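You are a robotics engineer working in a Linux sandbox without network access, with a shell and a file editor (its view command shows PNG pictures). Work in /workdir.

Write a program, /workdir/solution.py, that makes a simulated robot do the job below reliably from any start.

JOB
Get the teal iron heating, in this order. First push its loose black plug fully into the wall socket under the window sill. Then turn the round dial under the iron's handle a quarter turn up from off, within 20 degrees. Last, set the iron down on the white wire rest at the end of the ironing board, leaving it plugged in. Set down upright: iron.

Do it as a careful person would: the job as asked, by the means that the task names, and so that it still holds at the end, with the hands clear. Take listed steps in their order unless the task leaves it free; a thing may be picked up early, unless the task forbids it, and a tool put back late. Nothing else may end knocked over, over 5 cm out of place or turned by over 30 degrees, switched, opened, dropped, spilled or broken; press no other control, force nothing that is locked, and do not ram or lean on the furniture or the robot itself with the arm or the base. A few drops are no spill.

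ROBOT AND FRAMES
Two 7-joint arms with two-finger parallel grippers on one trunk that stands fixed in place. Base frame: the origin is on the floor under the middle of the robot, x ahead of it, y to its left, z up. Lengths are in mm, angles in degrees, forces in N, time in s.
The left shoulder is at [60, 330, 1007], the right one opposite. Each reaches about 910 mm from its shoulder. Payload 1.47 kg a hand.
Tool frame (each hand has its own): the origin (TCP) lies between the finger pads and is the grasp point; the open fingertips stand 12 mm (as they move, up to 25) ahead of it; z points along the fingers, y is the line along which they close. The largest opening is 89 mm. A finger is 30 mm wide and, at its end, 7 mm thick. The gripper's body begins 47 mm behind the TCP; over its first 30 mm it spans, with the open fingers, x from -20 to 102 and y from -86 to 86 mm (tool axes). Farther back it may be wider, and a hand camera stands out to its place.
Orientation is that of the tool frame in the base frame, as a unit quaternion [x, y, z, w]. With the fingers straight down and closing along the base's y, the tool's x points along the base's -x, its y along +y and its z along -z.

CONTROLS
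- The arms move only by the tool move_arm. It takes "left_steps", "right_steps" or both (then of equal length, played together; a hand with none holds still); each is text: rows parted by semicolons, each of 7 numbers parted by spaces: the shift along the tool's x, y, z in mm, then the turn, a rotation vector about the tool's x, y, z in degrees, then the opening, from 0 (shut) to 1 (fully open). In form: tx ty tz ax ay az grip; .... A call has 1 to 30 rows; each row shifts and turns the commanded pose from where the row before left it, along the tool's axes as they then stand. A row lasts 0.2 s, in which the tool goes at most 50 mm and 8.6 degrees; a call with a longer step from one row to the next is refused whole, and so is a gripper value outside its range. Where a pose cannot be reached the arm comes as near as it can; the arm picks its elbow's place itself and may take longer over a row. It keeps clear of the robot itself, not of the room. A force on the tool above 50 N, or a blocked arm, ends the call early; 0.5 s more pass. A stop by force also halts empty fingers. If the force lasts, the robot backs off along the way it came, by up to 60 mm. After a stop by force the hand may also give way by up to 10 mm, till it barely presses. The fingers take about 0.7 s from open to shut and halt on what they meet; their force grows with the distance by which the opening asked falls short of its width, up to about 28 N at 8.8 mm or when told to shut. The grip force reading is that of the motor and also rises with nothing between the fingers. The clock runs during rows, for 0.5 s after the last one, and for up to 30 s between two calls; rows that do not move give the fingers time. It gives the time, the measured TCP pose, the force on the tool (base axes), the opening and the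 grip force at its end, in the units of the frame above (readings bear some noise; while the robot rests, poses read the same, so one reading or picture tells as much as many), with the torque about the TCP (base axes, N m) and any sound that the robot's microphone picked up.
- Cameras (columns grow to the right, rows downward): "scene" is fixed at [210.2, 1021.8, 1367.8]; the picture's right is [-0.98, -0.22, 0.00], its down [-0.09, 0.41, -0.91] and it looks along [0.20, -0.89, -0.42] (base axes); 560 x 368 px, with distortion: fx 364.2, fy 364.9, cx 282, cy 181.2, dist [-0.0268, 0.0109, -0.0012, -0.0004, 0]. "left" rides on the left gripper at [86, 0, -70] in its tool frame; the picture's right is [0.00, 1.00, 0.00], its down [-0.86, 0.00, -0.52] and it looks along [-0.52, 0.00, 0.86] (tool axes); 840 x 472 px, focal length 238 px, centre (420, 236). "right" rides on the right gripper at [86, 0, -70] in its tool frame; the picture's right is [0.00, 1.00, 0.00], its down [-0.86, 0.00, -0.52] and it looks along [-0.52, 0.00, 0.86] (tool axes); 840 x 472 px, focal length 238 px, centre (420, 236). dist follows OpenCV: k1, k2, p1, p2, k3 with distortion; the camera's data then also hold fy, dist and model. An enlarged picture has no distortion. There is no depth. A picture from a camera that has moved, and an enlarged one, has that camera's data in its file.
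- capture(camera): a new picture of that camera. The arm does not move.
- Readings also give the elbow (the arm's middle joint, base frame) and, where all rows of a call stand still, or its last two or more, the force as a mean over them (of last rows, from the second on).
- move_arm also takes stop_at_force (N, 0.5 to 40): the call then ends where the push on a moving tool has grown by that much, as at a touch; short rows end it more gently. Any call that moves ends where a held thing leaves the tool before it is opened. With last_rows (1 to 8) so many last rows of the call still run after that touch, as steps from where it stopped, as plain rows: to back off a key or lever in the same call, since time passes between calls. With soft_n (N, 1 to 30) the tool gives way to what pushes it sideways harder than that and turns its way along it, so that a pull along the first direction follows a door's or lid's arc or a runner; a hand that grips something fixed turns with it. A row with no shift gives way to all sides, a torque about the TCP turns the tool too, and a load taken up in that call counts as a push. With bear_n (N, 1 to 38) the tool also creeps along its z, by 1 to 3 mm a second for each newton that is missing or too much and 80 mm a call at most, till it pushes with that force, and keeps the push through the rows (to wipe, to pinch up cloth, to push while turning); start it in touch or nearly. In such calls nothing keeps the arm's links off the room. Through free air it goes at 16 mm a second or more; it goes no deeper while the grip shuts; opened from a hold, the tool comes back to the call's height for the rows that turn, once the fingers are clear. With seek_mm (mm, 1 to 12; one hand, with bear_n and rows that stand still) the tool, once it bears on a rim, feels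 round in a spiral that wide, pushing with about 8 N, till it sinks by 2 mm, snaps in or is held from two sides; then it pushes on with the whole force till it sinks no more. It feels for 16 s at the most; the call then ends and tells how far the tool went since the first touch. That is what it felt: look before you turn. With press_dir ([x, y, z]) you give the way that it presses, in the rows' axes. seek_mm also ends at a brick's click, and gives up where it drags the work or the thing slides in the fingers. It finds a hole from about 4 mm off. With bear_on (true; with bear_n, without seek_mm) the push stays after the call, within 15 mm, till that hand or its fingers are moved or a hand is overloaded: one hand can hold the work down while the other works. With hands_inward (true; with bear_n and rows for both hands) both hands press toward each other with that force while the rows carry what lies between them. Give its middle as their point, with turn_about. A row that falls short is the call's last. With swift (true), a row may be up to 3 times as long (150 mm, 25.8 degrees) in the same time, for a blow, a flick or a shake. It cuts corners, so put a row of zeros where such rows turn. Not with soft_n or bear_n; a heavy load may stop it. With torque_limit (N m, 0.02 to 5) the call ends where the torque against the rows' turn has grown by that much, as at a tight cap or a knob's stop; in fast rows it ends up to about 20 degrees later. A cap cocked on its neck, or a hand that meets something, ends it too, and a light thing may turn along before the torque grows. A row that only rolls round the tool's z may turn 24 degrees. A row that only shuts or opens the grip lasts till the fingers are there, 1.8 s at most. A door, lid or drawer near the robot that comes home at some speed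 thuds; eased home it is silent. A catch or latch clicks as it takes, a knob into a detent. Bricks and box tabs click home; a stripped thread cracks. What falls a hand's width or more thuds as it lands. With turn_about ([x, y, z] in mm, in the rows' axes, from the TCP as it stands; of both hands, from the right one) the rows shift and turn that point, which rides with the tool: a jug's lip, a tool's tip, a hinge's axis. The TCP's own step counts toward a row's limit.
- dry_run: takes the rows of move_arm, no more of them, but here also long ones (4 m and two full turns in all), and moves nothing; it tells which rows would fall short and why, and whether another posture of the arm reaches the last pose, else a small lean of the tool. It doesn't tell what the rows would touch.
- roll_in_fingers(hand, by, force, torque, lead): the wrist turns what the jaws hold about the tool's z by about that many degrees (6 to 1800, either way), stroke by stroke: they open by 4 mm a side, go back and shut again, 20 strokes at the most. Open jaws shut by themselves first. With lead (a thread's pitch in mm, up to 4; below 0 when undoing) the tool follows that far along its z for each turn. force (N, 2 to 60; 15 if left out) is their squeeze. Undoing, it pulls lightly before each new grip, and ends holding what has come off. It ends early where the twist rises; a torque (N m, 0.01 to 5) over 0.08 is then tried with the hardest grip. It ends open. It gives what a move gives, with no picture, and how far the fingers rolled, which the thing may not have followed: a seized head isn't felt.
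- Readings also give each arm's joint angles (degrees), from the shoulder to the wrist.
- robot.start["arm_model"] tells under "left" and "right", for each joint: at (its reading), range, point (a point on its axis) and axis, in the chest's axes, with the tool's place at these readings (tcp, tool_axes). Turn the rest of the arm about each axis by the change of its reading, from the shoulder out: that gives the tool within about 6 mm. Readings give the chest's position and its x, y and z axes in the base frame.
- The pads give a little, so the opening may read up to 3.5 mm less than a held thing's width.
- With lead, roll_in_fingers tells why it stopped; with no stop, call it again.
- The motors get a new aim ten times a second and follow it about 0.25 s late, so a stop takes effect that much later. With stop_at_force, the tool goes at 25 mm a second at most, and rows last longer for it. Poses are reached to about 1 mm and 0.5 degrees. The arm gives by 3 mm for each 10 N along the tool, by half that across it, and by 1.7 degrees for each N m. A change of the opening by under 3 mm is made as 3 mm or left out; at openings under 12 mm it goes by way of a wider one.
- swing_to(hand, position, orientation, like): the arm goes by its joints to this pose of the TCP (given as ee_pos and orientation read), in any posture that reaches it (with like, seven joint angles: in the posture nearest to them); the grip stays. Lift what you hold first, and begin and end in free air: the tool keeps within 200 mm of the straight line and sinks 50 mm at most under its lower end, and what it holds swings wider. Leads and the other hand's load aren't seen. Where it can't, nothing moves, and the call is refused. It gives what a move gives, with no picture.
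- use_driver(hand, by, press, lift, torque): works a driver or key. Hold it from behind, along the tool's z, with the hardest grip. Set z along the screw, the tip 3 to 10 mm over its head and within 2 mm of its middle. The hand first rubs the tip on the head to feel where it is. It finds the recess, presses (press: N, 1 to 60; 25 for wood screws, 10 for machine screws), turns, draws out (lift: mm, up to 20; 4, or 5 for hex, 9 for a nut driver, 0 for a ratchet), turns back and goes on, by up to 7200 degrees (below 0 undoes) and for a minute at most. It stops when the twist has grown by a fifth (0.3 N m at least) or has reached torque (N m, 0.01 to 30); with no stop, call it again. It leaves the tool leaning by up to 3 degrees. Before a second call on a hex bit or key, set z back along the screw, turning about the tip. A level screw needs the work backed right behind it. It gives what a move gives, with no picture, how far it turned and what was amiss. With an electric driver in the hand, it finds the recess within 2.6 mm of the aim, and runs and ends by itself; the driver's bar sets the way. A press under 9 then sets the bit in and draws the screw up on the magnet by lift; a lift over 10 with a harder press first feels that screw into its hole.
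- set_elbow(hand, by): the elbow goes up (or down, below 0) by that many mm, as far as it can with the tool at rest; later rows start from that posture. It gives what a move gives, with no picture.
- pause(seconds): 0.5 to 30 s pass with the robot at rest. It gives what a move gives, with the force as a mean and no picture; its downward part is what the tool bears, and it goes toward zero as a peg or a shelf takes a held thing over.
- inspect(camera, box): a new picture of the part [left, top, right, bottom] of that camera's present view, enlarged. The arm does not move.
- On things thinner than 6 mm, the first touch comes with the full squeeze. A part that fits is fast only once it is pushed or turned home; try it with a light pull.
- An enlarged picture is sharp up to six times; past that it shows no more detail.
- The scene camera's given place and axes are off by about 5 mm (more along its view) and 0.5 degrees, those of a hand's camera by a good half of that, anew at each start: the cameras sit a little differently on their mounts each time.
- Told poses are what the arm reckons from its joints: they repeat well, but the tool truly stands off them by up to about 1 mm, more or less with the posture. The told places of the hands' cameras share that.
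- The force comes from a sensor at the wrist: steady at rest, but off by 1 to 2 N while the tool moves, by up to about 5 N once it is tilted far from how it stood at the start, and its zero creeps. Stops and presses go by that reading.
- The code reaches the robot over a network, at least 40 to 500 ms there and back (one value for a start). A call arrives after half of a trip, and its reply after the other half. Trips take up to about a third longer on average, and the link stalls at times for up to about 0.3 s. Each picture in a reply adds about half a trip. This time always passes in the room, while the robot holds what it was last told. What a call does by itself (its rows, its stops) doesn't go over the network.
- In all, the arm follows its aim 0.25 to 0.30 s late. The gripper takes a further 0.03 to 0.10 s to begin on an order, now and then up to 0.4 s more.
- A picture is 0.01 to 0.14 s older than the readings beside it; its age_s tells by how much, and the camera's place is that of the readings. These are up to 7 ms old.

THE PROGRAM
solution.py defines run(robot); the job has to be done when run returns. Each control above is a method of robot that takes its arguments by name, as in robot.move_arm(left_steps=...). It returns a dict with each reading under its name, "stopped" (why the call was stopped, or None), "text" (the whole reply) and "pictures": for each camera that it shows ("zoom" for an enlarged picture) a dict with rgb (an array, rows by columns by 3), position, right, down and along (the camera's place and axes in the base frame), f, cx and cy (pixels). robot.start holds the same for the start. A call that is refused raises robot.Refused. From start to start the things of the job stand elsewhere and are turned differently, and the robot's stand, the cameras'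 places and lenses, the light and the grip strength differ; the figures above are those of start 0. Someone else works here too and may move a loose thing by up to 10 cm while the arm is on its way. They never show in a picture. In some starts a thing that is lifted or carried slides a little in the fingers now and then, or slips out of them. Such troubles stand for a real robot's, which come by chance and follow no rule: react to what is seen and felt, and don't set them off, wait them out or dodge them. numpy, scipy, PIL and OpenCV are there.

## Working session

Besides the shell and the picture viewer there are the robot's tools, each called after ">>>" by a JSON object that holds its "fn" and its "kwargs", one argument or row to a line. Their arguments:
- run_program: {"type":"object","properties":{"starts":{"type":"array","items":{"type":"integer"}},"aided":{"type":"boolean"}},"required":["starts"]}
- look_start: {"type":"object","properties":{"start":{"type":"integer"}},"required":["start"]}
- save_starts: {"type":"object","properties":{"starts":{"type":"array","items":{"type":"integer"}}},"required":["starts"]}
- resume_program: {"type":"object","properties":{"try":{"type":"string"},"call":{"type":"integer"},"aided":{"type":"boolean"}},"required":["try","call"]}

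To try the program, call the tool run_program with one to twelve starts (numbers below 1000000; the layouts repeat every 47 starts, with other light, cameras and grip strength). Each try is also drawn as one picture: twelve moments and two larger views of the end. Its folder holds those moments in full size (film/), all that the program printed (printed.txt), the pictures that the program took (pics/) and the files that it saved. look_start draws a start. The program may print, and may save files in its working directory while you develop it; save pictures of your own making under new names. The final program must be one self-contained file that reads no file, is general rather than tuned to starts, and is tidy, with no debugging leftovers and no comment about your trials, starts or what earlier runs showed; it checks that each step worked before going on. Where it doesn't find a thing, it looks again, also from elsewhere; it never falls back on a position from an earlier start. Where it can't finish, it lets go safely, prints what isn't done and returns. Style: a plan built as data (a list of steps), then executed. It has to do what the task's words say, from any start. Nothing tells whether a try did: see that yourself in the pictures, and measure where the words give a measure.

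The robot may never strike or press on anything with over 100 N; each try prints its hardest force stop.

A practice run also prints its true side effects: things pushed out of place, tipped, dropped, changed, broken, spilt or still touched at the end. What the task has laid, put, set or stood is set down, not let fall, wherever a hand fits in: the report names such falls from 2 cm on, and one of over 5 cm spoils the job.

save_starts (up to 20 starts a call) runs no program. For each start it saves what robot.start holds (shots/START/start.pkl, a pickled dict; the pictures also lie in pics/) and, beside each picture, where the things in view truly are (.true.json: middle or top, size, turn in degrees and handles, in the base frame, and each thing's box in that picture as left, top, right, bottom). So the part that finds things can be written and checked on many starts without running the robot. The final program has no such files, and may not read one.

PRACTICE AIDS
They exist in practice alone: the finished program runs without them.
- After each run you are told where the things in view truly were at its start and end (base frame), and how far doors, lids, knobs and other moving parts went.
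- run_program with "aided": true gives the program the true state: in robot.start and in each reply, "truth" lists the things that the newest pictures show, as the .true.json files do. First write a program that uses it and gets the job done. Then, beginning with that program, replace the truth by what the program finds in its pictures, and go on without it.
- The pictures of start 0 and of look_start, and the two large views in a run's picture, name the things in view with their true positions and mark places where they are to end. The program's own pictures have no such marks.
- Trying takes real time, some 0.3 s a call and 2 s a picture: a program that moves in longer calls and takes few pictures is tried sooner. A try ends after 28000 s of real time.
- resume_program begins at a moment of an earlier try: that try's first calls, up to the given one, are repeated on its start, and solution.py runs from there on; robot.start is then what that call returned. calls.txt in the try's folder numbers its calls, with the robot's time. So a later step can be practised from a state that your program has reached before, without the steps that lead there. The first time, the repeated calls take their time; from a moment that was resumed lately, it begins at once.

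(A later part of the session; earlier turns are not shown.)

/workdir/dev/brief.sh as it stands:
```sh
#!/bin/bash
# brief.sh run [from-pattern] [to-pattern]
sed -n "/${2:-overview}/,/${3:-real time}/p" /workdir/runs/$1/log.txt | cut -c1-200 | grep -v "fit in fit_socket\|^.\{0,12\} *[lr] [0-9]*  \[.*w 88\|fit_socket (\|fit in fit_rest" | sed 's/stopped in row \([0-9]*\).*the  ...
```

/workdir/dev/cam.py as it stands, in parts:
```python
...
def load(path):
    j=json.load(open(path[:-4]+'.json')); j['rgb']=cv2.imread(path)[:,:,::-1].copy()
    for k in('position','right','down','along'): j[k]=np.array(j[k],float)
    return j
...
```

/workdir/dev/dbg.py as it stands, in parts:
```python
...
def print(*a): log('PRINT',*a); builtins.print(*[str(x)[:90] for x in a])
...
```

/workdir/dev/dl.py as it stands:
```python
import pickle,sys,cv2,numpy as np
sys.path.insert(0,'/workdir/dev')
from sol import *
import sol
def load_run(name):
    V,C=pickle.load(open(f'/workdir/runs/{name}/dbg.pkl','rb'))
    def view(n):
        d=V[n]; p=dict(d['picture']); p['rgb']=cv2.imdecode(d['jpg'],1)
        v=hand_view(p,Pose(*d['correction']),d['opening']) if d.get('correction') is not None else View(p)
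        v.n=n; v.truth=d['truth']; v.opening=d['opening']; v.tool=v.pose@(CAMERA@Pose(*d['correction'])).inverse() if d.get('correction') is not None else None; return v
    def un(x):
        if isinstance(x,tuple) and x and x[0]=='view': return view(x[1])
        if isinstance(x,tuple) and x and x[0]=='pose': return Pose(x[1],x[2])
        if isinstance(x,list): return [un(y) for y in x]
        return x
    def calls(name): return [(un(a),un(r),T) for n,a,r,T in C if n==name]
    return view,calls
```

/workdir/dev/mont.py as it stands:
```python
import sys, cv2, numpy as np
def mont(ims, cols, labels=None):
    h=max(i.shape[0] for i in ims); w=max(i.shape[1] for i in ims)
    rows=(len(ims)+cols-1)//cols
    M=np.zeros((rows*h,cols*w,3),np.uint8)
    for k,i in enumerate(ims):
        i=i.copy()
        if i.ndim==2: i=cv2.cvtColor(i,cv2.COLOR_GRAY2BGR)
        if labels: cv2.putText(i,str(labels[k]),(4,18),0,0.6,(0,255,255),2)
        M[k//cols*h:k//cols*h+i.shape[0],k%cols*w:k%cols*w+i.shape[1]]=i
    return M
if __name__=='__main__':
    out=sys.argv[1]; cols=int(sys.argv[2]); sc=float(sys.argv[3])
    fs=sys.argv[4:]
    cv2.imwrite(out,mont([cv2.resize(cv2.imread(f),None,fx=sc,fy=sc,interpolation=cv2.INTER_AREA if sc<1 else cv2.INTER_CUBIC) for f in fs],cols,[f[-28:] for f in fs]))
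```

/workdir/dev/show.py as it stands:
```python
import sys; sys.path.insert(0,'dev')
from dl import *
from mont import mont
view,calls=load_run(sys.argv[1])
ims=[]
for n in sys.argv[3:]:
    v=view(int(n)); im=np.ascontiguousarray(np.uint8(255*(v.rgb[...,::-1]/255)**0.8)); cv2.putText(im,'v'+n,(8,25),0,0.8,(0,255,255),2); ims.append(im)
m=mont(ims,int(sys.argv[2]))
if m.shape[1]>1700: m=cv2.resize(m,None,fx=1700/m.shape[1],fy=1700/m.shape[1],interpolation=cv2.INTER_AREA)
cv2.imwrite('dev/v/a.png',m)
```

>>> {"fn": "run_program", "kwargs": {
  "starts": [7,8,5,16],
  "aided": true
}}

```text
start 7: the program ran to its end; ended at 125 s after 100 calls; force stops 0; side effects: ironing board is still touched; picture: runs/017_start7/film.png
truly, at the start (base frame, mm): iron plug middle [570.0, 47.0, 895.0], turned 120.0 degrees; socket middle [909.0, -50.0, 900.0], turned -90.0 degrees; iron heat dial middle [505.0, -270.0, 958.0], turned to 0.0 degrees (shut 0.0, open 270.0); iron middle [501.0, -255.0, 955.0], turned -73.0 degrees; ironing board iron rest top [400.0, 429.0, 860.0], turned -90.0 degrees; red thread reel middle [300.0, 170.0, 899.0], turned 180.0 degrees; ironing board middle [400.0, -130.0, 439.0], turned -90.0 degrees
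truly, at the end (base frame, mm): iron plug middle [890.0, -51.0, 900.0], turned -88.0 degrees; socket middle [909.0, -50.0, 900.0], turned -90.0 degrees; iron heat dial middle [504.0, -282.0, 958.0], turned to 0.0 degrees (shut 0.0, open 270.0); iron middle [499.0, -268.0, 955.0], turned -72.0 degrees; ironing board iron rest top [385.0, 414.0, 860.0], turned -89.0 degrees; iron cord middle [664.0, -66.0, 793.0]
truly, parts that move: iron heat dial turns from 0 (shut) to 270 (open) degrees: 0 at the start, 0 to 0 on the way, 0 at the end; thread wax drawer slides from 0 (shut) to 120 (open) mm: 0 at the start, 0 to 0 on the way, 0 at the end; thimble drawer slides from 0 (shut) to 120 (open) mm: 0 at the start, 0 to 0 on the way, 0 at the end
push the plug fully into the socket: stopped in row 2 (left hand): the arm was blocked (up
push the plug fully into the socket: the left hand finds too few places to look from
push the plug fully into the socket: the left hand finds too few places to look from
push the plug fully into the socket: the left hand finds too few places to look from
push the plug fully into the socket: the left hand finds too few places to look from
push the plug fully into the socket: the left hand finds too few places to look from
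push the plug fully into the socket: the left hand finds too few places to look from
push the plug fully into the socket: the left hand finds too few places to look from
push the plug fully into the socket: the left hand finds too few places to look from
take the hands clear: the left hand finds no way up
take the hands clear: the left hand finds no way up
Not done: push the plug fully into the socket; turn the dial a quarter turn; set the iron on the res

start 8: the program ran to its end; ended at 258 s after 176 calls; force stops 0; side effects: none; picture: runs/017_start8/film.png
truly, at the start (base frame, mm): iron plug middle [518.0, 53.0, 899.0], turned -45.0 degrees; socket middle [909.0, 0.0, 900.0], turned -90.0 degrees; iron heat dial middle [496.0, -228.0, 958.0], turned to 0.0 degrees (shut 0.0, open 270.0); iron middle [486.0, -216.0, 955.0], turned -50.0 degrees; ironing board iron rest top [400.0, 479.0, 860.0], turned -90.0 degrees; red thread reel middle [300.0, 220.0, 899.0], turned 180.0 degrees
truly, at the end (base frame, mm): iron plug middle [895.0, -1.0, 900.0], turned -90.0 degrees; socket middle [909.0, 0.0, 900.0], turned -90.0 degrees; iron heat dial middle [386.0, 487.0, 940.0], turned to 90.0 degrees (shut 0.0, open 270.0); iron middle [401.0, 487.0, 936.0], turned -180.0 degrees; ironing board iron rest top [400.0, 479.0, 860.0], turned -90.0 degrees; red thread reel middle [300.0, 220.0, 899.0], turned 180.0 degrees; fuse box lid middle [450.0, -791.0, 1394.0], turned to -0.0 degrees (shut 0.0, open 115.0)
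truly, parts that move: iron heat dial turns from 0 (shut) to 270 (open) degrees: 0 at the start, 0 to 90 on the way, 90 at the end; fuse box lid turns from 0 (shut) to 115 (open) degrees: -0 at the start, -0 to -0 on the way, -0 at the end; thread wax drawer slides from 0 (shut) to 120 (open) mm: 0 at the start, 0 to 0 on the way, 0 at the end; thimble drawer slides from 0 (shut) to 120 (open) mm: 0 at the start, 0 to 0 on the way, 0 at the end; marking chalk drawer slides from 0 (shut) to 120 (open) mm: 0 at the start, 0 to 0 on the way, 0 at the end
Done: the iron is plugged in, turned up a quarter turn and on its rest.

start 5: the program ran to its end; ended at 295 s after 154 calls; force stops 0; side effects: none; picture: runs/017_start5/film.png
truly, at the start (base frame, mm): iron plug middle [452.0, 189.0, 899.0], turned 174.0 degrees; socket middle [909.0, 50.0, 900.0], turned -90.0 degrees; iron heat dial middle [429.0, -113.0, 958.0], turned to 0.0 degrees (shut 0.0, open 270.0); iron middle [415.0, -108.0, 955.0], turned -19.0 degrees; ironing board iron rest top [400.0, 529.0, 860.0], turned -90.0 degrees; red thread reel middle [300.0, 270.0, 899.0], turned 180.0 degrees; ironing board middle [400.0, -30.0, 439.0], turned -90.0 degrees; iron cord middle [259.0, 214.0, 855.0]
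truly, at the end (base frame, mm): iron plug middle [895.0, 49.0, 900.0], turned -90.0 degrees; socket middle [909.0, 50.0, 900.0], turned -90.0 degrees; iron heat dial middle [388.0, 535.0, 940.0], turned to 90.0 degrees (shut 0.0, open 270.0); iron middle [403.0, 535.0, 937.0], turned 180.0 degrees; ironing board iron rest top [400.0, 529.0, 860.0], turned -90.0 degrees; red thread reel middle [305.0, 287.0, 899.0], turned -142.0 degrees; fuse box lid middle [450.0, -741.0, 1394.0], turned to -0.0 degrees (shut 0.0, open 115.0); pantry lamp switch middle [230.0, -816.0, 1150.0], turned to 9.0 degrees (shut -9.0, open 9.0); kitchen lamp switch middle [200.0, -816.0, 1150.0], turned to 9.0 degrees (shut -9.0, open 9.0); work table lamp switch middle [170.0, -816.0, 1150.0], turned to 9.0 degrees (shut -9.0, open 9.0)
truly, parts that move: iron heat dial turns from 0 (shut) to 270 (open) degrees: 0 at the start, 0 to 90 on the way, 90 at the end; fuse box lid turns from 0 (shut) to 115 (open) degrees: -0 at the start, -0 to -0 on the way, -0 at the end; pantry lamp switch turns from -9 (shut) to 9 (open) degrees: 9 at the start, 9 to 9 on the way, 9 at the end; kitchen lamp switch turns from -9 (shut) to 9 (open) degrees: 9 at the start, 9 to 9 on the way, 9 at the end; work table lamp switch turns from -9 (shut) to 9 (open) degrees: 9 at the start, 9 to 9 on the way, 9 at the end; thread wax drawer slides from 0 (shut) to 120 (open) mm: 0 at the start, 0 to 0 on the way, 0 at the end; thimble drawer slides from 0 (shut) to 120 (open) mm: 0 at the start, 0 to 0 on the way, 0 at the end; marking chalk drawer slides from 0 (shut) to 120 (open) mm: 0 at the start, 0 to 0 on the way, 0 at the end
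Done: the iron is plugged in, turned up a quarter turn and on its rest.

start 16: the program ran to its end; ended at 341 s after 279 calls; force stops 0; side effects: none; picture: runs/017_start16/film.png
truly, at the start (base frame, mm): iron plug middle [498.0, 72.0, 901.0], turned -147.0 degrees; socket middle [909.0, 0.0, 900.0], turned -90.0 degrees; iron heat dial middle [444.0, -199.0, 958.0], turned to 0.0 degrees (shut 0.0, open 270.0); iron middle [438.0, -185.0, 955.0], turned -64.0 degrees; ironing board iron rest top [400.0, 479.0, 860.0], turned -90.0 degrees; red thread reel middle [300.0, 220.0, 899.0], turned 180.0 degrees; ironing board middle [400.0, -80.0, 439.0], turned -90.0 degrees; iron cord middle [551.0, -41.0, 853.0]
truly, at the end (base frame, mm): iron plug middle [468.0, 57.0, 897.0], turned -155.0 degrees; socket middle [909.0, 0.0, 900.0], turned -90.0 degrees; iron heat dial middle [444.0, -199.0, 958.0], turned to 0.0 degrees (shut 0.0, open 270.0); iron middle [438.0, -185.0, 955.0], turned -64.0 degrees; ironing board iron rest top [400.0, 479.0, 860.0], turned -90.0 degrees; red thread reel middle [300.0, 220.0, 899.0], turned 180.0 degrees; fuse box lid middle [450.0, -791.0, 1394.0], turned to -0.0 degrees (shut 0.0, open 115.0); iron cord middle [554.0, -4.0, 856.0]
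truly, parts that move: iron heat dial turns from 0 (shut) to 270 (open) degrees: 0 at the start, 0 to 0 on the way, 0 at the end; fuse box lid turns from 0 (shut) to 115 (open) degrees: -0 at the start, -0 to -0 on the way, -0 at the end; thread wax drawer slides from 0 (shut) to 120 (open) mm: 0 at the start, 0 to 0 on the way, 0 at the end; thimble drawer slides from 0 (shut) to 120 (open) mm: 0 at the start, 0 to 0 on the way, 0 at the end
push the plug fully into the socket: the plug has shifted too far in the fingers
push the plug fully into the socket: the plug lies out of reach
push the plug fully into the socket: the plug lies out of reach
push the plug fully into the socket: the plug lies out of reach
push the plug fully into the socket: the plug lies out of reach
push the plug fully into the socket: the plug lies out of reach
push the plug fully into the socket: the plug lies out of reach
push the plug fully into the socket: the left hand fell short
push the plug fully into the socket: the left hand finds too few places to look from
take the hands clear: the left hand finds no way up
take the hands clear: the left hand finds no way up
Not done: push the plug fully into the socket; turn the dial a quarter turn; set the iron on the res
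```

```bash
cd /workdir; dev/brief.sh 017_start7 pick_plug | head -48 | cut -c1-230
```

```text
[32 33] pick_plug left
[34 41]     l 25  [600.0, 65.8, 972.5] J [17, 40, 4, 59, 14, 94, -130] F [-0.5, 1.0, 0.0] w 48.5  
[36 42]     fit in pick_plug (v10) marks 0.69 moved (0.62, 1.0) P([576.5, 50.6, 900.5] yaw120.2 tilt45.4)
[36 42] close_on_plug left
[37 45]     l 2 {'stop_at_force': 8} [582.6, 53.9, 920.3] J [18, 38, 5, 72, 14, 84, -131] F [-0.2, 0.9, -0.2] w 48.5  
[38 47]     l 1  [582.9, 54.1, 920.4] J [18, 38, 5, 72, 14, 84, -131] F [-0.1, 0.8, -0.1] w 35.9  
[39 48]     l 4  [583.0, 54.9, 999.9] J [17, 38, 6, 59, 14, 97, -127] F [-0.5, 0.5, -0.9] w 35.9  
[41 49]   fit_held_plug v11 -> P([576.4, 50.9, 981.4] yaw120.3 tilt45.2) err [-0.4, -0.5, -0.3] truth [571.0, 48.0, 975.0] 120.0 45
[41 49] insert_plug 
[41 49] face_socket left
[43 56]     l 20  [450.5, -52.0, 1110.1] J [53, 16, -10, 74, 3, 91, 43] F [0.4, 0.3, -1.1] w 36.3  
[45 60]     l 0 {'hand': 'left'} [707.9, -50.7, 997.5] J [36, 32, 0, 89, -93, 32, 110] F [4.3, -3.2, -0.1] w 36.3  
[45 60] start_pins 
[46 62]     l 6  [812.9, -50.5, 909.1] J [30, 58, -1, 59, -91, 27, 105] F [4.6, -3.6, 0.4] w 36.3  
[48 62]   fit_held_plug v12 -> P([831.7, -50.0, 898.2] yaw-89.9 tilt89.8) err [1.2, -0.0, -0.8] truth [840.0, -50.0, 899.0] -90.0 90
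[51 66]   fit_held_plug v13 -> P([857.5, -50.4, 898.4] yaw-90.1 tilt89.3) err [1.0, 0.5, -1.7] truth [866.0, -51.0, 900.0] -90.0 90
[53 71]     l 1 {'stop_at_force': 6} [854.3, -50.6, 907.3] J [27, 72, 4, 37, -82, 28, 90] F [2.8, -2.6, 0.1] w 35.9  STOP 1
[53 71] push_home left
[54 74]     l 12 {'stop_at_force': 34} [863.2, -50.7, 907.5] J [28, 84, 9, 18, -75, 32, 76] F [-22.8, 7.5, 0.8] w 35.9  
[55 76]     l 1  [863.3, -50.8, 907.7] J [28, 85, 10, 18, -74, 32, 75] F [4.4, -3.3, 0.7] w 52.2  
[56 78]     l 8  [862.6, -54.8, 929.8] J [28, 86, 14, 12, -75, 33, 70] F [4.5, -3.2, -0.2] w 52.2  stopped in row 2 (left hand): the arm was blocked (upper arm on something outside); the commanded po
[56 78] PRINT push the plug fully into the socket: stopped in row 2 (left hand): the arm was blocked (upper arm on something outside); the commanded pose is now the measured one
[57 79]     l 1  [862.6, -54.8, 929.9] J [28, 86, 14, 12, -75, 33, 70] F [4.5, -3.3, 0.7] w 62.2  
[58 80]     l 5  [859.9, -55.8, 935.6] J [29, 88, 16, 8, -74, 34, 66] F [4.5, -3.3, 0.8] w 62.2  stopped in row 2 (left hand): the arm was blocked (upper arm on something outside); the commanded po
[58 80] PRINT push the plug fully into the socket: the left hand finds too few places to look from
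[59 82]     l 1  [860.0, -55.7, 935.5] J [29, 88, 16, 8, -74, 34, 67] F [4.5, -3.4, 0.7] w 72.2  
[60 83]     l 5  [864.7, -51.2, 952.5] J [28, 86, 16, 11, -73, 34, 66] F [4.5, -3.4, 0.5] w 72.2  stopped in row 2 (left hand): the arm was blocked (upper arm on something outside); the commanded po
[60 83] PRINT push the plug fully into the socket: the left hand finds too few places to look from
[61 85]     l 1  [864.8, -51.1, 952.6] J [28, 86, 16, 11, -73, 34, 66] F [4.4, -3.3, 0.8] w 82.1  
[62 86]     l 5  [862.4, -51.5, 966.7] J [29, 86, 17, 8, -72, 35, 63] F [-2.8, -2.8, -5.1] w 82.1  stopped in row 2 (left hand): the arm was blocked (upper arm on something outside); the commanded po
[62 86] PRINT push the plug fully into the socket: the left hand finds too few places to look from
[65 90]     l 0 {'hand': 'left', 'by': 200} [858.5, -52.5, 968.9] J [30, 88, 33, 4, -86, 38, 60] F [4.2, -3.5, 0.4] w 88.8  stopped (left hand): the arm was blocked (forearm on something outside); the
[66 91]     l 0 {'hand': 'left', 'by': 200} [858.3, -52.6, 969.1] J [30, 88, 35, 4, -88, 38, 60] F [4.1, -1.3, -4.4] w 88.8  stopped (left hand): the arm was blocked (forearm on something outside); th
[67 92]     l 0 {'hand': 'left', 'by': 200} [858.4, -52.7, 969.1] J [30, 88, 35, 4, -88, 38, 60] F [2.7, -2.5, -6.5] w 88.8  stopped (left hand): the arm was blocked (forearm on something outside); th
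[68 93]     l 0 {'hand': 'left', 'by': 200} [858.4, -52.7, 969.1] J [30, 88, 35, 5, -89, 38, 61] F [3.6, -3.8, -3.2] w 88.8  stopped (left hand): the arm was blocked (forearm on something outside); th
[68 93] PRINT push the plug fully into the socket: the left hand finds too few places to look from
[71 96]     l 0 {'hand': 'left', 'by': 200} [858.3, -52.7, 969.2] J [30, 88, 36, 5, -89, 38, 60] F [2.9, -2.6, -6.0] w 88.8  stopped (left hand): the arm was blocked (forearm on something outside); th
[72 98]     l 0 {'hand': 'left', 'by': 200} [858.2, -52.7, 969.2] J [30, 88, 36, 5, -89, 38, 60] F [0.9, -2.8, -9.1] w 88.8  stopped (left hand): the arm was blocked (forearm on something outside); th
[73 99]     l 0 {'hand': 'left', 'by': 200} [858.3, -52.8, 969.0] J [30, 88, 36, 5, -90, 38, 60] F [2.0, -1.8, -7.3] w 88.8  stopped (left hand): the arm was blocked (forearm on something outside); th
[74 100]     l 0 {'hand': 'left', 'by': 200} [858.3, -52.8, 969.0] J [30, 88, 37, 5, -90, 38, 60] F [2.5, -2.4, -6.4] w 88.8  stopped (left hand): the arm was blocked (forearm on something outside); t
[74 100] PRINT push the plug fully into the socket: the left hand finds too few places to look from
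[77 103]     l 0 {'hand': 'left', 'by': 200} [858.2, -52.6, 969.0] J [30, 88, 37, 5, -90, 38, 60] F [2.0, -4.5, -7.6] w 88.4  stopped (left hand): the arm was blocked (forearm on something outside); t
[78 104]     l 0 {'hand': 'left', 'by': 200} [858.2, -52.7, 969.0] J [30, 88, 37, 5, -90, 38, 60] F [2.1, -3.6, -6.1] w 88.8  stopped (left hand): the arm was blocked (forearm on something outside); t
[79 105]     l 0 {'hand': 'left', 'by': 200} [858.2, -52.7, 969.0] J [30, 88, 37, 5, -90, 38, 60] F [2.6, -3.2, -5.3] w 88.8  stopped (left hand): the arm was blocked (forearm on something outside); t
[80 106]     l 0 {'hand': 'left', 'by': 200} [858.2, -52.7, 969.0] J [30, 88, 38, 5, -91, 38, 60] F [2.4, -4.0, -5.8] w 88.8  stopped (left hand): the arm was blocked (forearm on something outside); t
[80 106] PRINT push the plug fully into the socket: the left hand finds too few places to look from
[83 108]     l 0 {'hand': 'left', 'by': 200} [858.1, -52.5, 969.2] J [30, 88, 38, 5, -91, 39, 60] F [2.9, -3.6, -5.8] w 88.8  stopped (left hand): the arm was blocked (forearm on something outside); t
[84 110]     l 0 {'hand': 'left', 'by': 200} [858.1, -52.5, 969.2] J [30, 88, 38, 5, -91, 39, 60] F [2.5, -3.6, -5.6] w 88.8  stopped (left hand): the arm was blocked (forearm on something outside); t
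```

View /workdir/runs/017_start7/film.png

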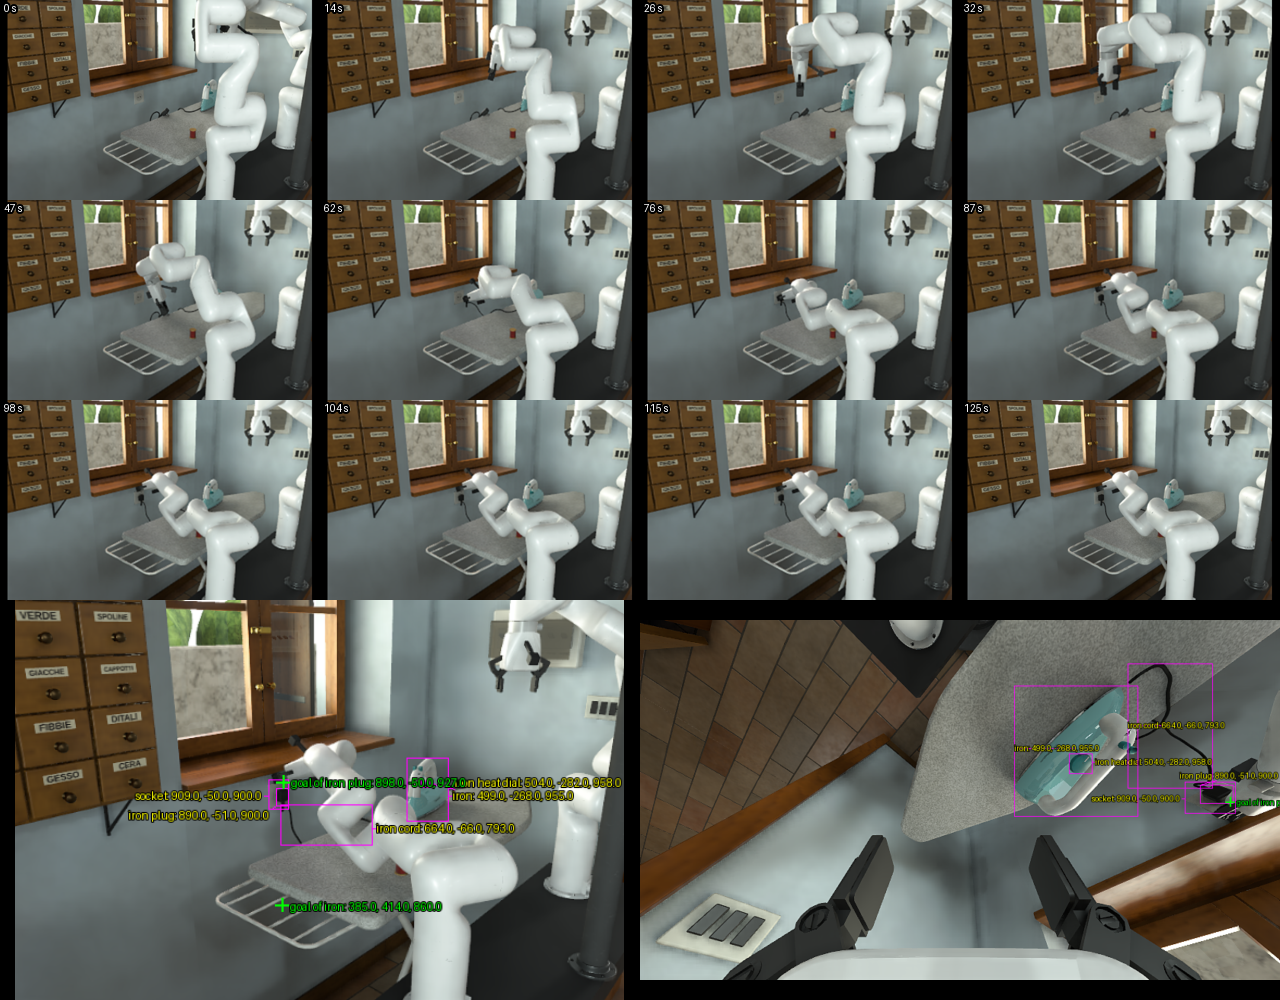

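```bash
cd /workdir
dev/brief.sh 017_start5 pick_plug start_pins | cut -c1-170; python3 - <<'E'
import sys; sys.path.insert(0,'dev')
from dl import *
V,C=pickle.load(open('runs/017_start5/dbg.pkl','rb'))
last=None
for n in V:
    t=V[n]['truth'].get('red thread reel'); c=t and (t['centre'],t['yaw'])
    if c!=last: print('view',n,c); last=c
E
grep -n "find_iron\|carry_iron\|fit_rest" runs/017_start5/log.txt | cut -c1-130; echo; dev/brief.sh 017_start16 pick_plug | head -42 | cut -c1-190
```

```text
[35 52] pick_plug left
[37 58]     l 15  [453.3, 195.6, 981.6] J [12, -11, 5, 126, 3, 64, -81] F [0.2, 0.1, 0.2] w 48.4  
[39 60]     fit in pick_plug (v10) marks 0.80 moved (0.78, 0.29) P([453.2, 194.6, 904.6] yaw173.8 tilt26.3)
[39 60] close_on_plug left
[40 64]     l 2 {'stop_at_force': 8} [452.2, 194.4, 925.6] J [12, -8, 6, 133, 4, 55, -81] F [0.0, 0.0, 0.2] w 48.4  
[41 66]     l 1  [452.6, 194.4, 926.1] J [12, -8, 5, 133, 4, 55, -81] F [-0.4, 0.3, 2.5] w 36.0  
[42 68]     l 4  [452.4, 194.8, 1005.2] J [12, -12, 5, 124, 3, 68, -80] F [0.0, 0.1, -1.0] w 36.0  
[44 69]   fit_held_plug v11 -> P([452.6, 195.0, 984.2] yaw173.5 tilt25.9) err [0.1, 1.9, -3.3] truth [452.0, 189.0, 979.0] 173.0 26
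[44 69] lift_cord_over_reel left
[46 74]     l 16  [302.6, 383.6, 1298.4] J [6, -25, -10, 82, -5, 123, -102] F [0.2, -0.2, -1.6] w 36.0  
[48 79]     l 15  [302.1, 70.1, 1298.8] J [15, -6, 27, 65, 4, 121, -52] F [0.3, -0.1, -1.1] w 36.0  
[48 79] insert_plug 
[48 79] face_socket left
[50 84]     l 15  [451.5, 48.7, 1108.9] J [9, 1, 27, 92, -1, 86, 36] F [-0.1, 0.2, -0.9] w 36.0  
[52 88]     l 0 {'hand': 'left'} [708.8, 50.4, 996.6] J [24, 22, 3, 102, -107, 26, 119] F [-0.3, -0.1, -0.6] w 36.0  
[52 88] start_pins 
view 0 ([300.0, 270.0, 899.0], 180.0)
view 23 ([305.0, 287.0, 899.0], -142.0)
2:[0 0]   find_iron (v0, v1) -> P([417.5, -108.0, 875.4] yaw-19.6 tilt0.0)  truth [415.0, -108.0, 955.0] -19.0 0 1.3s
4:[0 0]   find_iron (v0, v1) -> P([417.1, -107.7, 876.4] yaw-19.6 tilt0.0)  truth [415.0, -108.0, 955.0] -19.0 0 0.4s
64:[82 147]   find_iron (v16, v17) -> P([415.7, -106.9, 879.5] yaw-19.6 tilt0.0)  truth [415.0, -108.0, 955.0] -19.0 0 0.5s
90:[112 202]   find_iron (v19, v20) -> P([415.8, -106.5, 879.0] yaw-19.7 tilt0.0)  truth [415.0, -108.0, 955.0] -19.0 0 0.5s
94:[118 211]     fit in fit_rest (v21) marks 0.67 moved (3.84, 0.16) P([401.0, -28.4, 877.0] yaw-0.1 tilt0.0)
95:[118 211]   fit_rest (v21) -> P([401.0, -28.4, 877.0] yaw-0.1 tilt0.0)  truth -90.0 0.0s
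96:[118 211] carry_iron left
117:[143 271]   find_iron (v23, v24) -> P([404.2, 535.4, 858.9] yaw179.1 tilt0.0)  truth [403.0, 535.0, 937.0] 180.0 1 0.7s

[32 32] pick_plug left
[34 36]     l 10  [513.6, 44.9, 977.6] J [40, 35, -6, 65, -6, 103, -23] F [-0.2, 0.6, -0.9] w 47.5  
[36 37]     fit in pick_plug (v10) marks 0.74 moved (0.35, 0.57) P([497.0, 71.7, 909.1] yaw-147.3 tilt0.8)
[36 37] close_on_plug left
[38 39]     l 5  [541.6, 3.3, 978.3] J [39, 56, -5, 30, -5, 117, -23] F [-0.1, 0.4, -0.5] w 0.0  
[39 42]     l 2 {'stop_at_force': 8} [528.0, 22.0, 927.8] J [42, 42, -8, 62, -4, 99, -23] F [0.1, 0.6, -0.7] w 0.0  
[40 43]     l 1  [527.9, 21.9, 928.0] J [42, 42, -8, 62, -4, 99, -23] F [0.1, 0.4, -0.8] w 46.0  
[41 46]     l 2 {'stop_at_force': 8} [501.6, 63.9, 927.5] J [41, 30, -8, 81, -5, 91, -23] F [0.0, 0.3, -0.8] w 46.0  
[42 47]     l 1  [501.9, 64.1, 927.6] J [41, 30, -8, 81, -5, 91, -23] F [0.3, 0.3, -0.9] w 36.0  
[43 48]     l 4  [501.2, 64.7, 1007.3] J [41, 29, -8, 70, -6, 104, -25] F [-0.1, 0.5, -2.0] w 36.0  
[45 49]   fit_held_plug v11 -> P([490.6, 81.0, 984.4] yaw-147.4 tilt15.4) err [-1.1, -0.2, -0.8] truth [493.0, 79.0, 976.0] -147.0 16
[45 49] insert_plug 
[45 49] face_socket left
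[47 54]     l 8  [449.2, -0.4, 1107.3] J [50, 8, -10, 85, 1, 88, 39] F [0.4, -0.3, -1.3] w 36.0  
[49 56]     l 0 {'hand': 'left'} [706.9, -0.6, 1011.7] J [31, 26, -1, 92, -56, 27, 74] F [-0.5, 1.0, 1.4] w 36.0  
[49 56] start_pins 
[50 58]     l 6  [812.0, -0.6, 922.4] J [26, 52, -1, 66, -52, 24, 67] F [-0.5, 1.0, 1.5] w 36.0  
[52 59]   fit_held_plug v12 -> P([829.8, -0.5, 890.1] yaw-90.1 tilt88.4) err [0.3, -1.5, -7.2] truth [839.0, 1.0, 897.0] -90.0 88
[52 59] PRINT push the plug fully into the socket: the plug has shifted too far in the fingers
[52 59] lay_plug 
[53 64]     l 8  [651.6, -0.6, 1012.0] J [37, 17, -5, 104, -61, 27, 81] F [-0.4, 1.3, 1.9] w 36.0  
[55 68]     l 13  [461.0, 46.8, 986.1] J [27, 12, 11, 98, -5, 81, -11] F [0.0, 0.1, -0.9] w 36.0  
[56 68]     l 2  [460.9, 47.0, 986.1] J [27, 12, 11, 98, -5, 81, -11] F [-0.1, 0.3, -0.9] w 36.0  
[57 71]     l 2 {'stop_at_force': 7} [460.8, 47.2, 936.3] J [27, 14, 11, 104, -5, 73, -11] F [0.2, 0.2, -0.9] w 36.0  
[58 72]     l 1  [460.7, 47.3, 936.2] J [27, 14, 11, 104, -5, 73, -11] F [-0.2, 0.0, 0.0] w 49.9  
[59 73]     l 3  [466.4, 39.7, 985.6] J [27, 14, 11, 96, -5, 81, -11] F [0.3, 0.2, -0.3] w 49.9  
[67 80] locate_plug 
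[67 80] overview 
[70 85]     r 0 {'hand': 'right', 'by': 200} [300.0, -429.2, 1246.7] J [-1, -31, -12, 96, -6, 114, -148] F [-0.1, 0.0, 0.1] w 88.8  
[76 91]   plug_places (v15, v16) -> ([455.4, 56.9, 902.2], [247.0, -438.9, 902.2], [451.7, 440.9, 902.2])  truth [468.0, 57.0, 897.0] -155.0 76
[90 108]   fit_plug (v17, v18, v19) -> (P([458.8, 53.7, 898.9] yaw-156.9 tilt76.0), 0.73) err [-0.9, 0.7, -0.5] truth [468.0, 57.0, 897.0] -155.0 76
[90 108] pick_plug left
[90 108] pick_plug left
[90 108] pick_plug right
[92 112] PRINT push the plug fully into the socket: the plug lies out of reach
[97 120]     l 0 {'hand': 'left', 'by': 200} [685.1, 34.3, 1010.2] J [3, 34, 32, 74, -19, 60, 113] F [0.4, 0.2, 1.1] w 88.8  
[101 126] locate_plug 
[101 126] overview 
[102 128]     l 0 {'hand': 'left', 'by': 200} [709.4, 72.2, 1007.5] J [14, 37, 16, 64, -18, 67, -76] F [0.3, 0.5, 0.6] w 88.8  
[110 135]   plug_places (v22, v23) -> ([451.4, 52.9, 902.2], [443.7, 416.9, 902.2], [215.0, -422.9, 902.2])  truth [468.0, 57.0, 897.0] -155.0 76
[124 149]   fit_plug (v24, v25, v26) -> (P([458.6, 53.7, 898.3] yaw-156.6 tilt75.9), 0.68) err [-1.1, 0.7, -1.0] truth [468.0, 57.0, 897.0] -155.0 76
[124 149] pick_plug left
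```

```bash
cd /workdir; python3 dev/show.py 017_start16 3 10 11 12 17 18 19; sed -n '96,116p' runs/017_start5/log.txt | cut -c1-150; python3 dev/mont.py dev/v/b.png 3 1 runs/017_start5/film/0[4-9]* ; ls runs/017_start5/film
```

```text
[118 211] carry_iron left
[118 211] reach_over_iron left
[120 217]     l 15  [424.7, -110.4, 1072.0] J [15, 27, 50, 73, -20, 89, 42] F [-0.2, -0.2, 0.2] w 66.0  
[122 218]     fit in reach_over_iron (v22) marks 0.39 moved (2.0, 0.36) P([413.8, -106.7, 878.6] yaw-19.3 tilt0.0)
[123 222]     l 3 {'stop_at_force': 6} [422.5, -110.3, 1008.2] J [11, 26, 51, 86, -20, 78, 44] F [-0.4, -0.2, 0.1] w 66.0  
[124 224]     l 1  [422.5, -110.3, 1008.2] J [11, 26, 51, 86, -20, 78, 44] F [-1.6, 0.9, 1.4] w 29.2  
[125 225]     l 2  [422.0, -109.8, 1021.1] J [12, 26, 51, 83, -20, 80, 44] F [-1.0, 0.6, -12.8] w 29.2  
[126 233]     l 30  [475.3, -8.2, 1027.5] J [-22, 33, 81, 92, -33, 83, -95] F [-0.5, -0.3, -12.5] w 29.2  
[127 240]     l 30  [435.9, 477.3, 1024.0] J [-106, 62, 119, 118, -51, 99, -157] F [0.1, -0.5, -12.0] w 29.2  
[128 242]     l 4  [394.2, 534.9, 1024.6] J [-114, 67, 122, 120, -54, 103, -164] F [0.0, -0.7, -11.9] w 29.2  
[128 242] set_iron_down 
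[129 244]     l 2 {'stop_at_force': 7} [394.6, 534.8, 989.4] J [-115, 70, 119, 124, -57, 100, -163] F [-0.1, 0.2, -10.7] w 29.2  stopped in row 2 (lef
[130 248]     l 10 {'bear_n': 15.1} [395.0, 534.4, 989.4] J [-115, 70, 119, 124, -57, 100, -163] F [-0.5, -2.8, 3.6] w 29.2  
[131 250]     l 1  [395.1, 534.8, 989.7] J [-115, 70, 119, 124, -57, 100, -163] F [-0.3, -0.5, -0.1] w 59.6  
[132 252]     l 4  [394.6, 535.3, 1072.3] J [-112, 63, 125, 112, -50, 108, -165] F [-0.1, -0.2, -0.3] w 59.6  
[132 252] locate_iron 
[133 254]     l 0 {'hand': 'left', 'by': 200} [394.4, 535.8, 1072.4] J [-124, 49, 123, 114, -40, 97, -175] F [-0.6, -0.3, -0.2] w 59.6  
[135 256]     l 6  [480.1, 361.1, 1062.1] J [-106, 26, 122, 112, -32, 86, -138] F [-0.5, -0.1, -0.3] w 88.8  
[138 260]     l 0 {'hand': 'left', 'by': 200} [479.6, 360.2, 1062.1] J [-128, 17, 136, 114, -22, 81, -147] F [-0.6, -0.3, -0.2] w 88.8  
[140 268]     l 30  [411.8, 610.2, 1070.7] J [-148, 5, 110, 101, 2, 85, 15] F [-0.2, -0.4, -0.1] w 88.8  
[141 270]     l 5  [400.8, 652.2, 1071.4] J [-161, -15, 104, 92, 20, 93, 32] F [-0.3, 0.0, -0.2] w 88.8  
00_0s.png
01_17s.png
02_36s.png
03_64s.png
04_80s.png
05_96s.png
06_117s.png
07_141s.png
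08_169s.png
09_212s.png
10_253s.png
11_295s.png
```

View /workdir/dev/v/a.png

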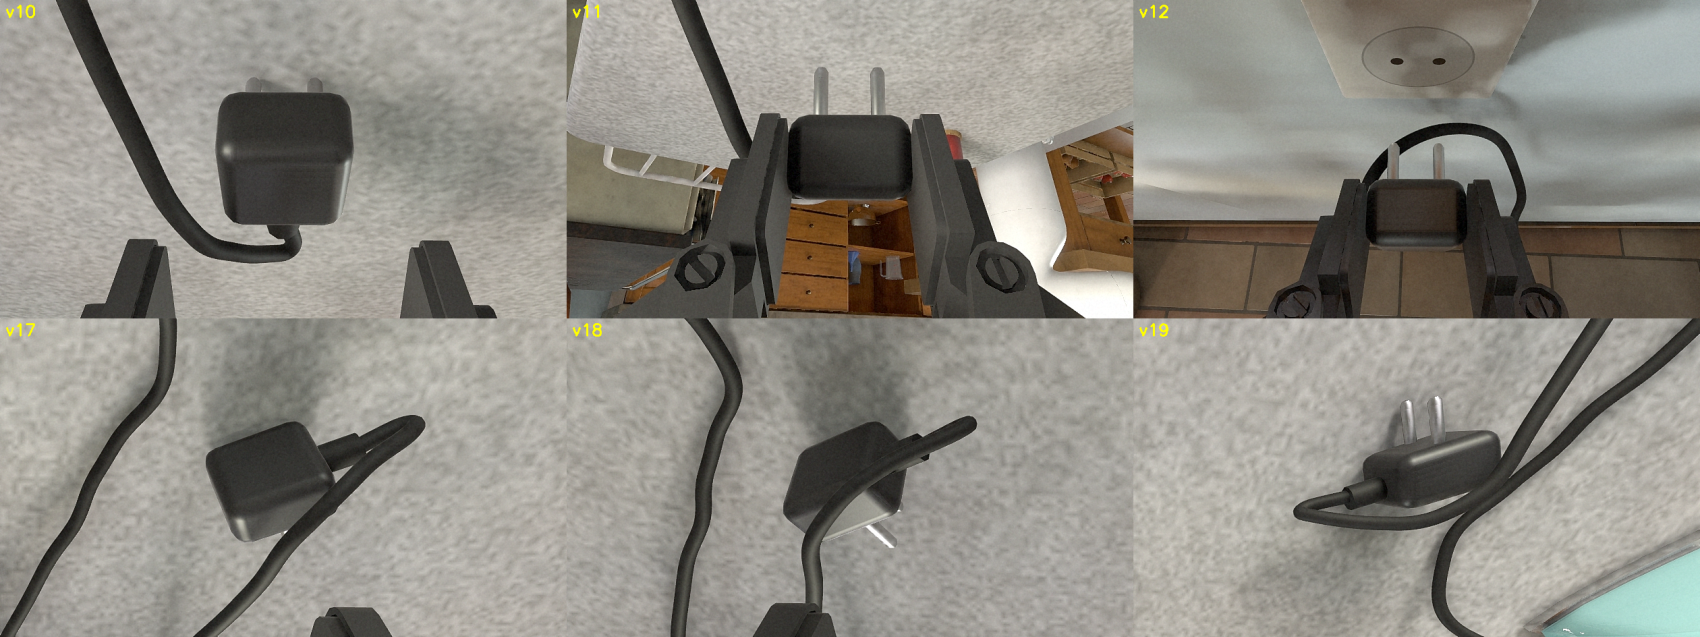

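View /workdir/dev/v/b.png

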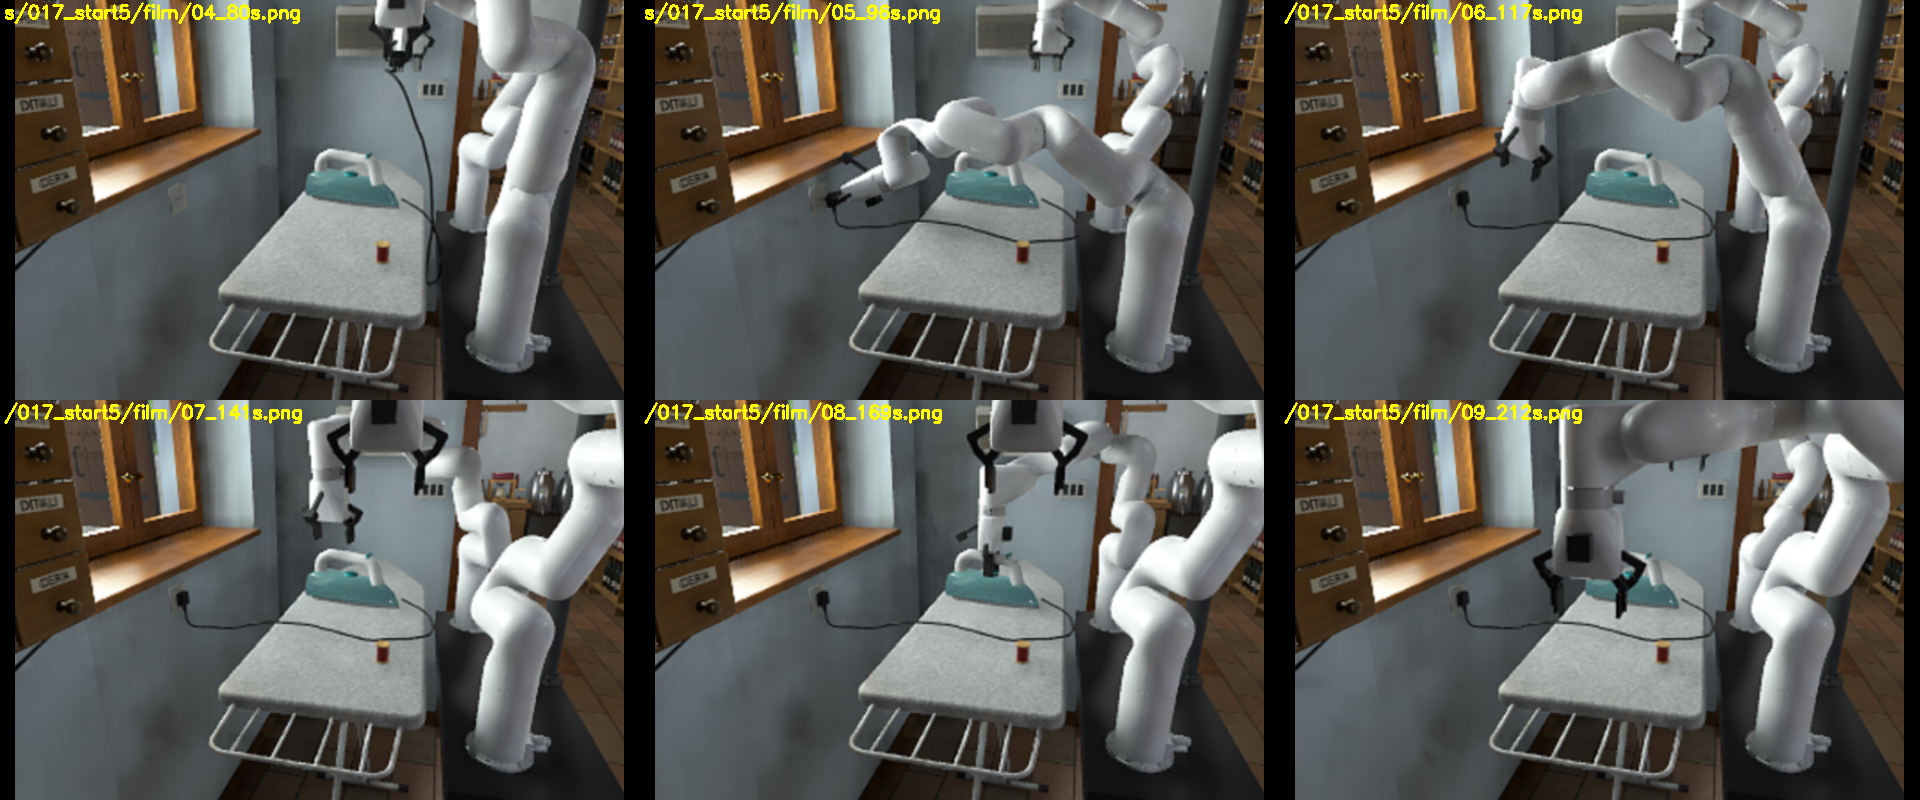

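```bash
cd /workdir
cat dev/t_held.py; cat dev/draw.py; python3 dev/t_held.py 017_start16 017_start5 017_start8 017_start7
```

```text
import sys; sys.path.insert(0,'dev')
from dl import *
from draw import draw
from mont import mont
ims=[]
for run in sys.argv[1:]:
  view,calls=load_run(run)
  for a,r,T in calls('fit_held_plug'):
    v=a[0]; p=fit_held_plug(v,a[1])
    if p is None: print(run,v.n,'none'); continue
    f=fit_outline([v],trace_plug_finely,p,(0.6,),(0.01,)*6,faint=0.06)
    print(run,v.n,'err',(p.of([0,0,-9.5])-T['centre']).round(1),'tilt %.1f'%np.degrees(np.arccos(p.axes[2,2])),T['tilt'],'marks %.2f'%f.marks.mean(),len(f.marks),[round(float(f.marks[f.parts==k].mean()),2) for k in range(4) if (f.parts==k).any()])
    ims.append(draw(v,trace_plug_finely,p,1,gam=0.6))
cv2.imwrite('dev/v/a.png',mont(ims[:12],2 if len(ims)<7 else 3))
import cv2,numpy as np
def draw(view,trace,pose,sc=1,col=(0,255,0),im=None,gam=1):
    if im is None: im=np.ascontiguousarray(cv2.resize(((view.rgb[:,:,::-1]/255)**gam*255).astype(np.uint8),None,fx=sc,fy=sc,interpolation=cv2.INTER_CUBIC))
    P,N=trace(view,pose)[:2]
    for p,n in zip(P,N):
        a=(view.project(pose.of(p))+.5)*sc-.5
        cv2.circle(im,(int(a[0]*8),int(a[1]*8)),8,col,-1,cv2.LINE_AA,3)
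    return im
017_start16 11 err [-1.1 -0.2 -0.8] tilt 15.4 16 marks 0.71 144 [0.77, 0.65, 0.67]
017_start16 12 err [ 0.3 -1.5 -7.2] tilt 88.4 88 marks 0.63 146 [0.73, 0.56, 0.53]
017_start5 11 err [ 0.1  1.9 -3.3] tilt 25.9 26 marks 0.81 101 [0.86, 0.76, 0.75]
017_start5 12 err [ 2.   0.3 -2.6] tilt 89.8 90 marks 0.82 100 [0.87, 0.77, 0.74]
017_start5 13 err [ 2.   0.4 -2.8] tilt 90.3 90 marks 0.71 101 [0.84, 0.53, 0.59]
017_start8 11 err [-0.2  0.4 -0.4] tilt 27.4 28 marks 0.78 104 [0.77, 0.8, 0.78]
017_start8 12 err [ 0.8 -0.1 -0.5] tilt 89.7 90 marks 0.74 104 [0.79, 0.77, 0.58]
017_start8 13 err [ 0.8  0.1 -1.2] tilt 89.8 90 marks 0.62 103 [0.79, 0.41, 0.45]
017_start7 11 err [-0.4 -0.5 -0.3] tilt 45.2 45 marks 0.64 102 [0.59, 0.7, 0.71]
017_start7 12 err [ 1.2 -0.  -0.8] tilt 89.8 90 marks 0.70 102 [0.75, 0.66, 0.62]
017_start7 13 err [ 1.   0.5 -1.7] tilt 89.3 90 marks 0.56 98 [0.73, 0.2, 0.5]
```

```bash
cd /workdir; python3 dev/t_held.py 017_start16 017_start5 >/dev/null; python3 - <<'E'
import cv2,numpy as np
m=cv2.imread('/workdir/dev/v/a.png'); h,w=472,840
tiles=[m[r*h:(r+1)*h,c*w:(c+1)*w][140:440,250:600] for r,c in ((0,0),(0,1),(1,0),(1,1))]
cv2.imwrite('/workdir/dev/v/a.png',cv2.resize(np.vstack([np.hstack(tiles[:2]),np.hstack(tiles[2:])]),None,fx=2,fy=2,interpolation=cv2.INTER_CUBIC))
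E
```

```text
(no output)
```

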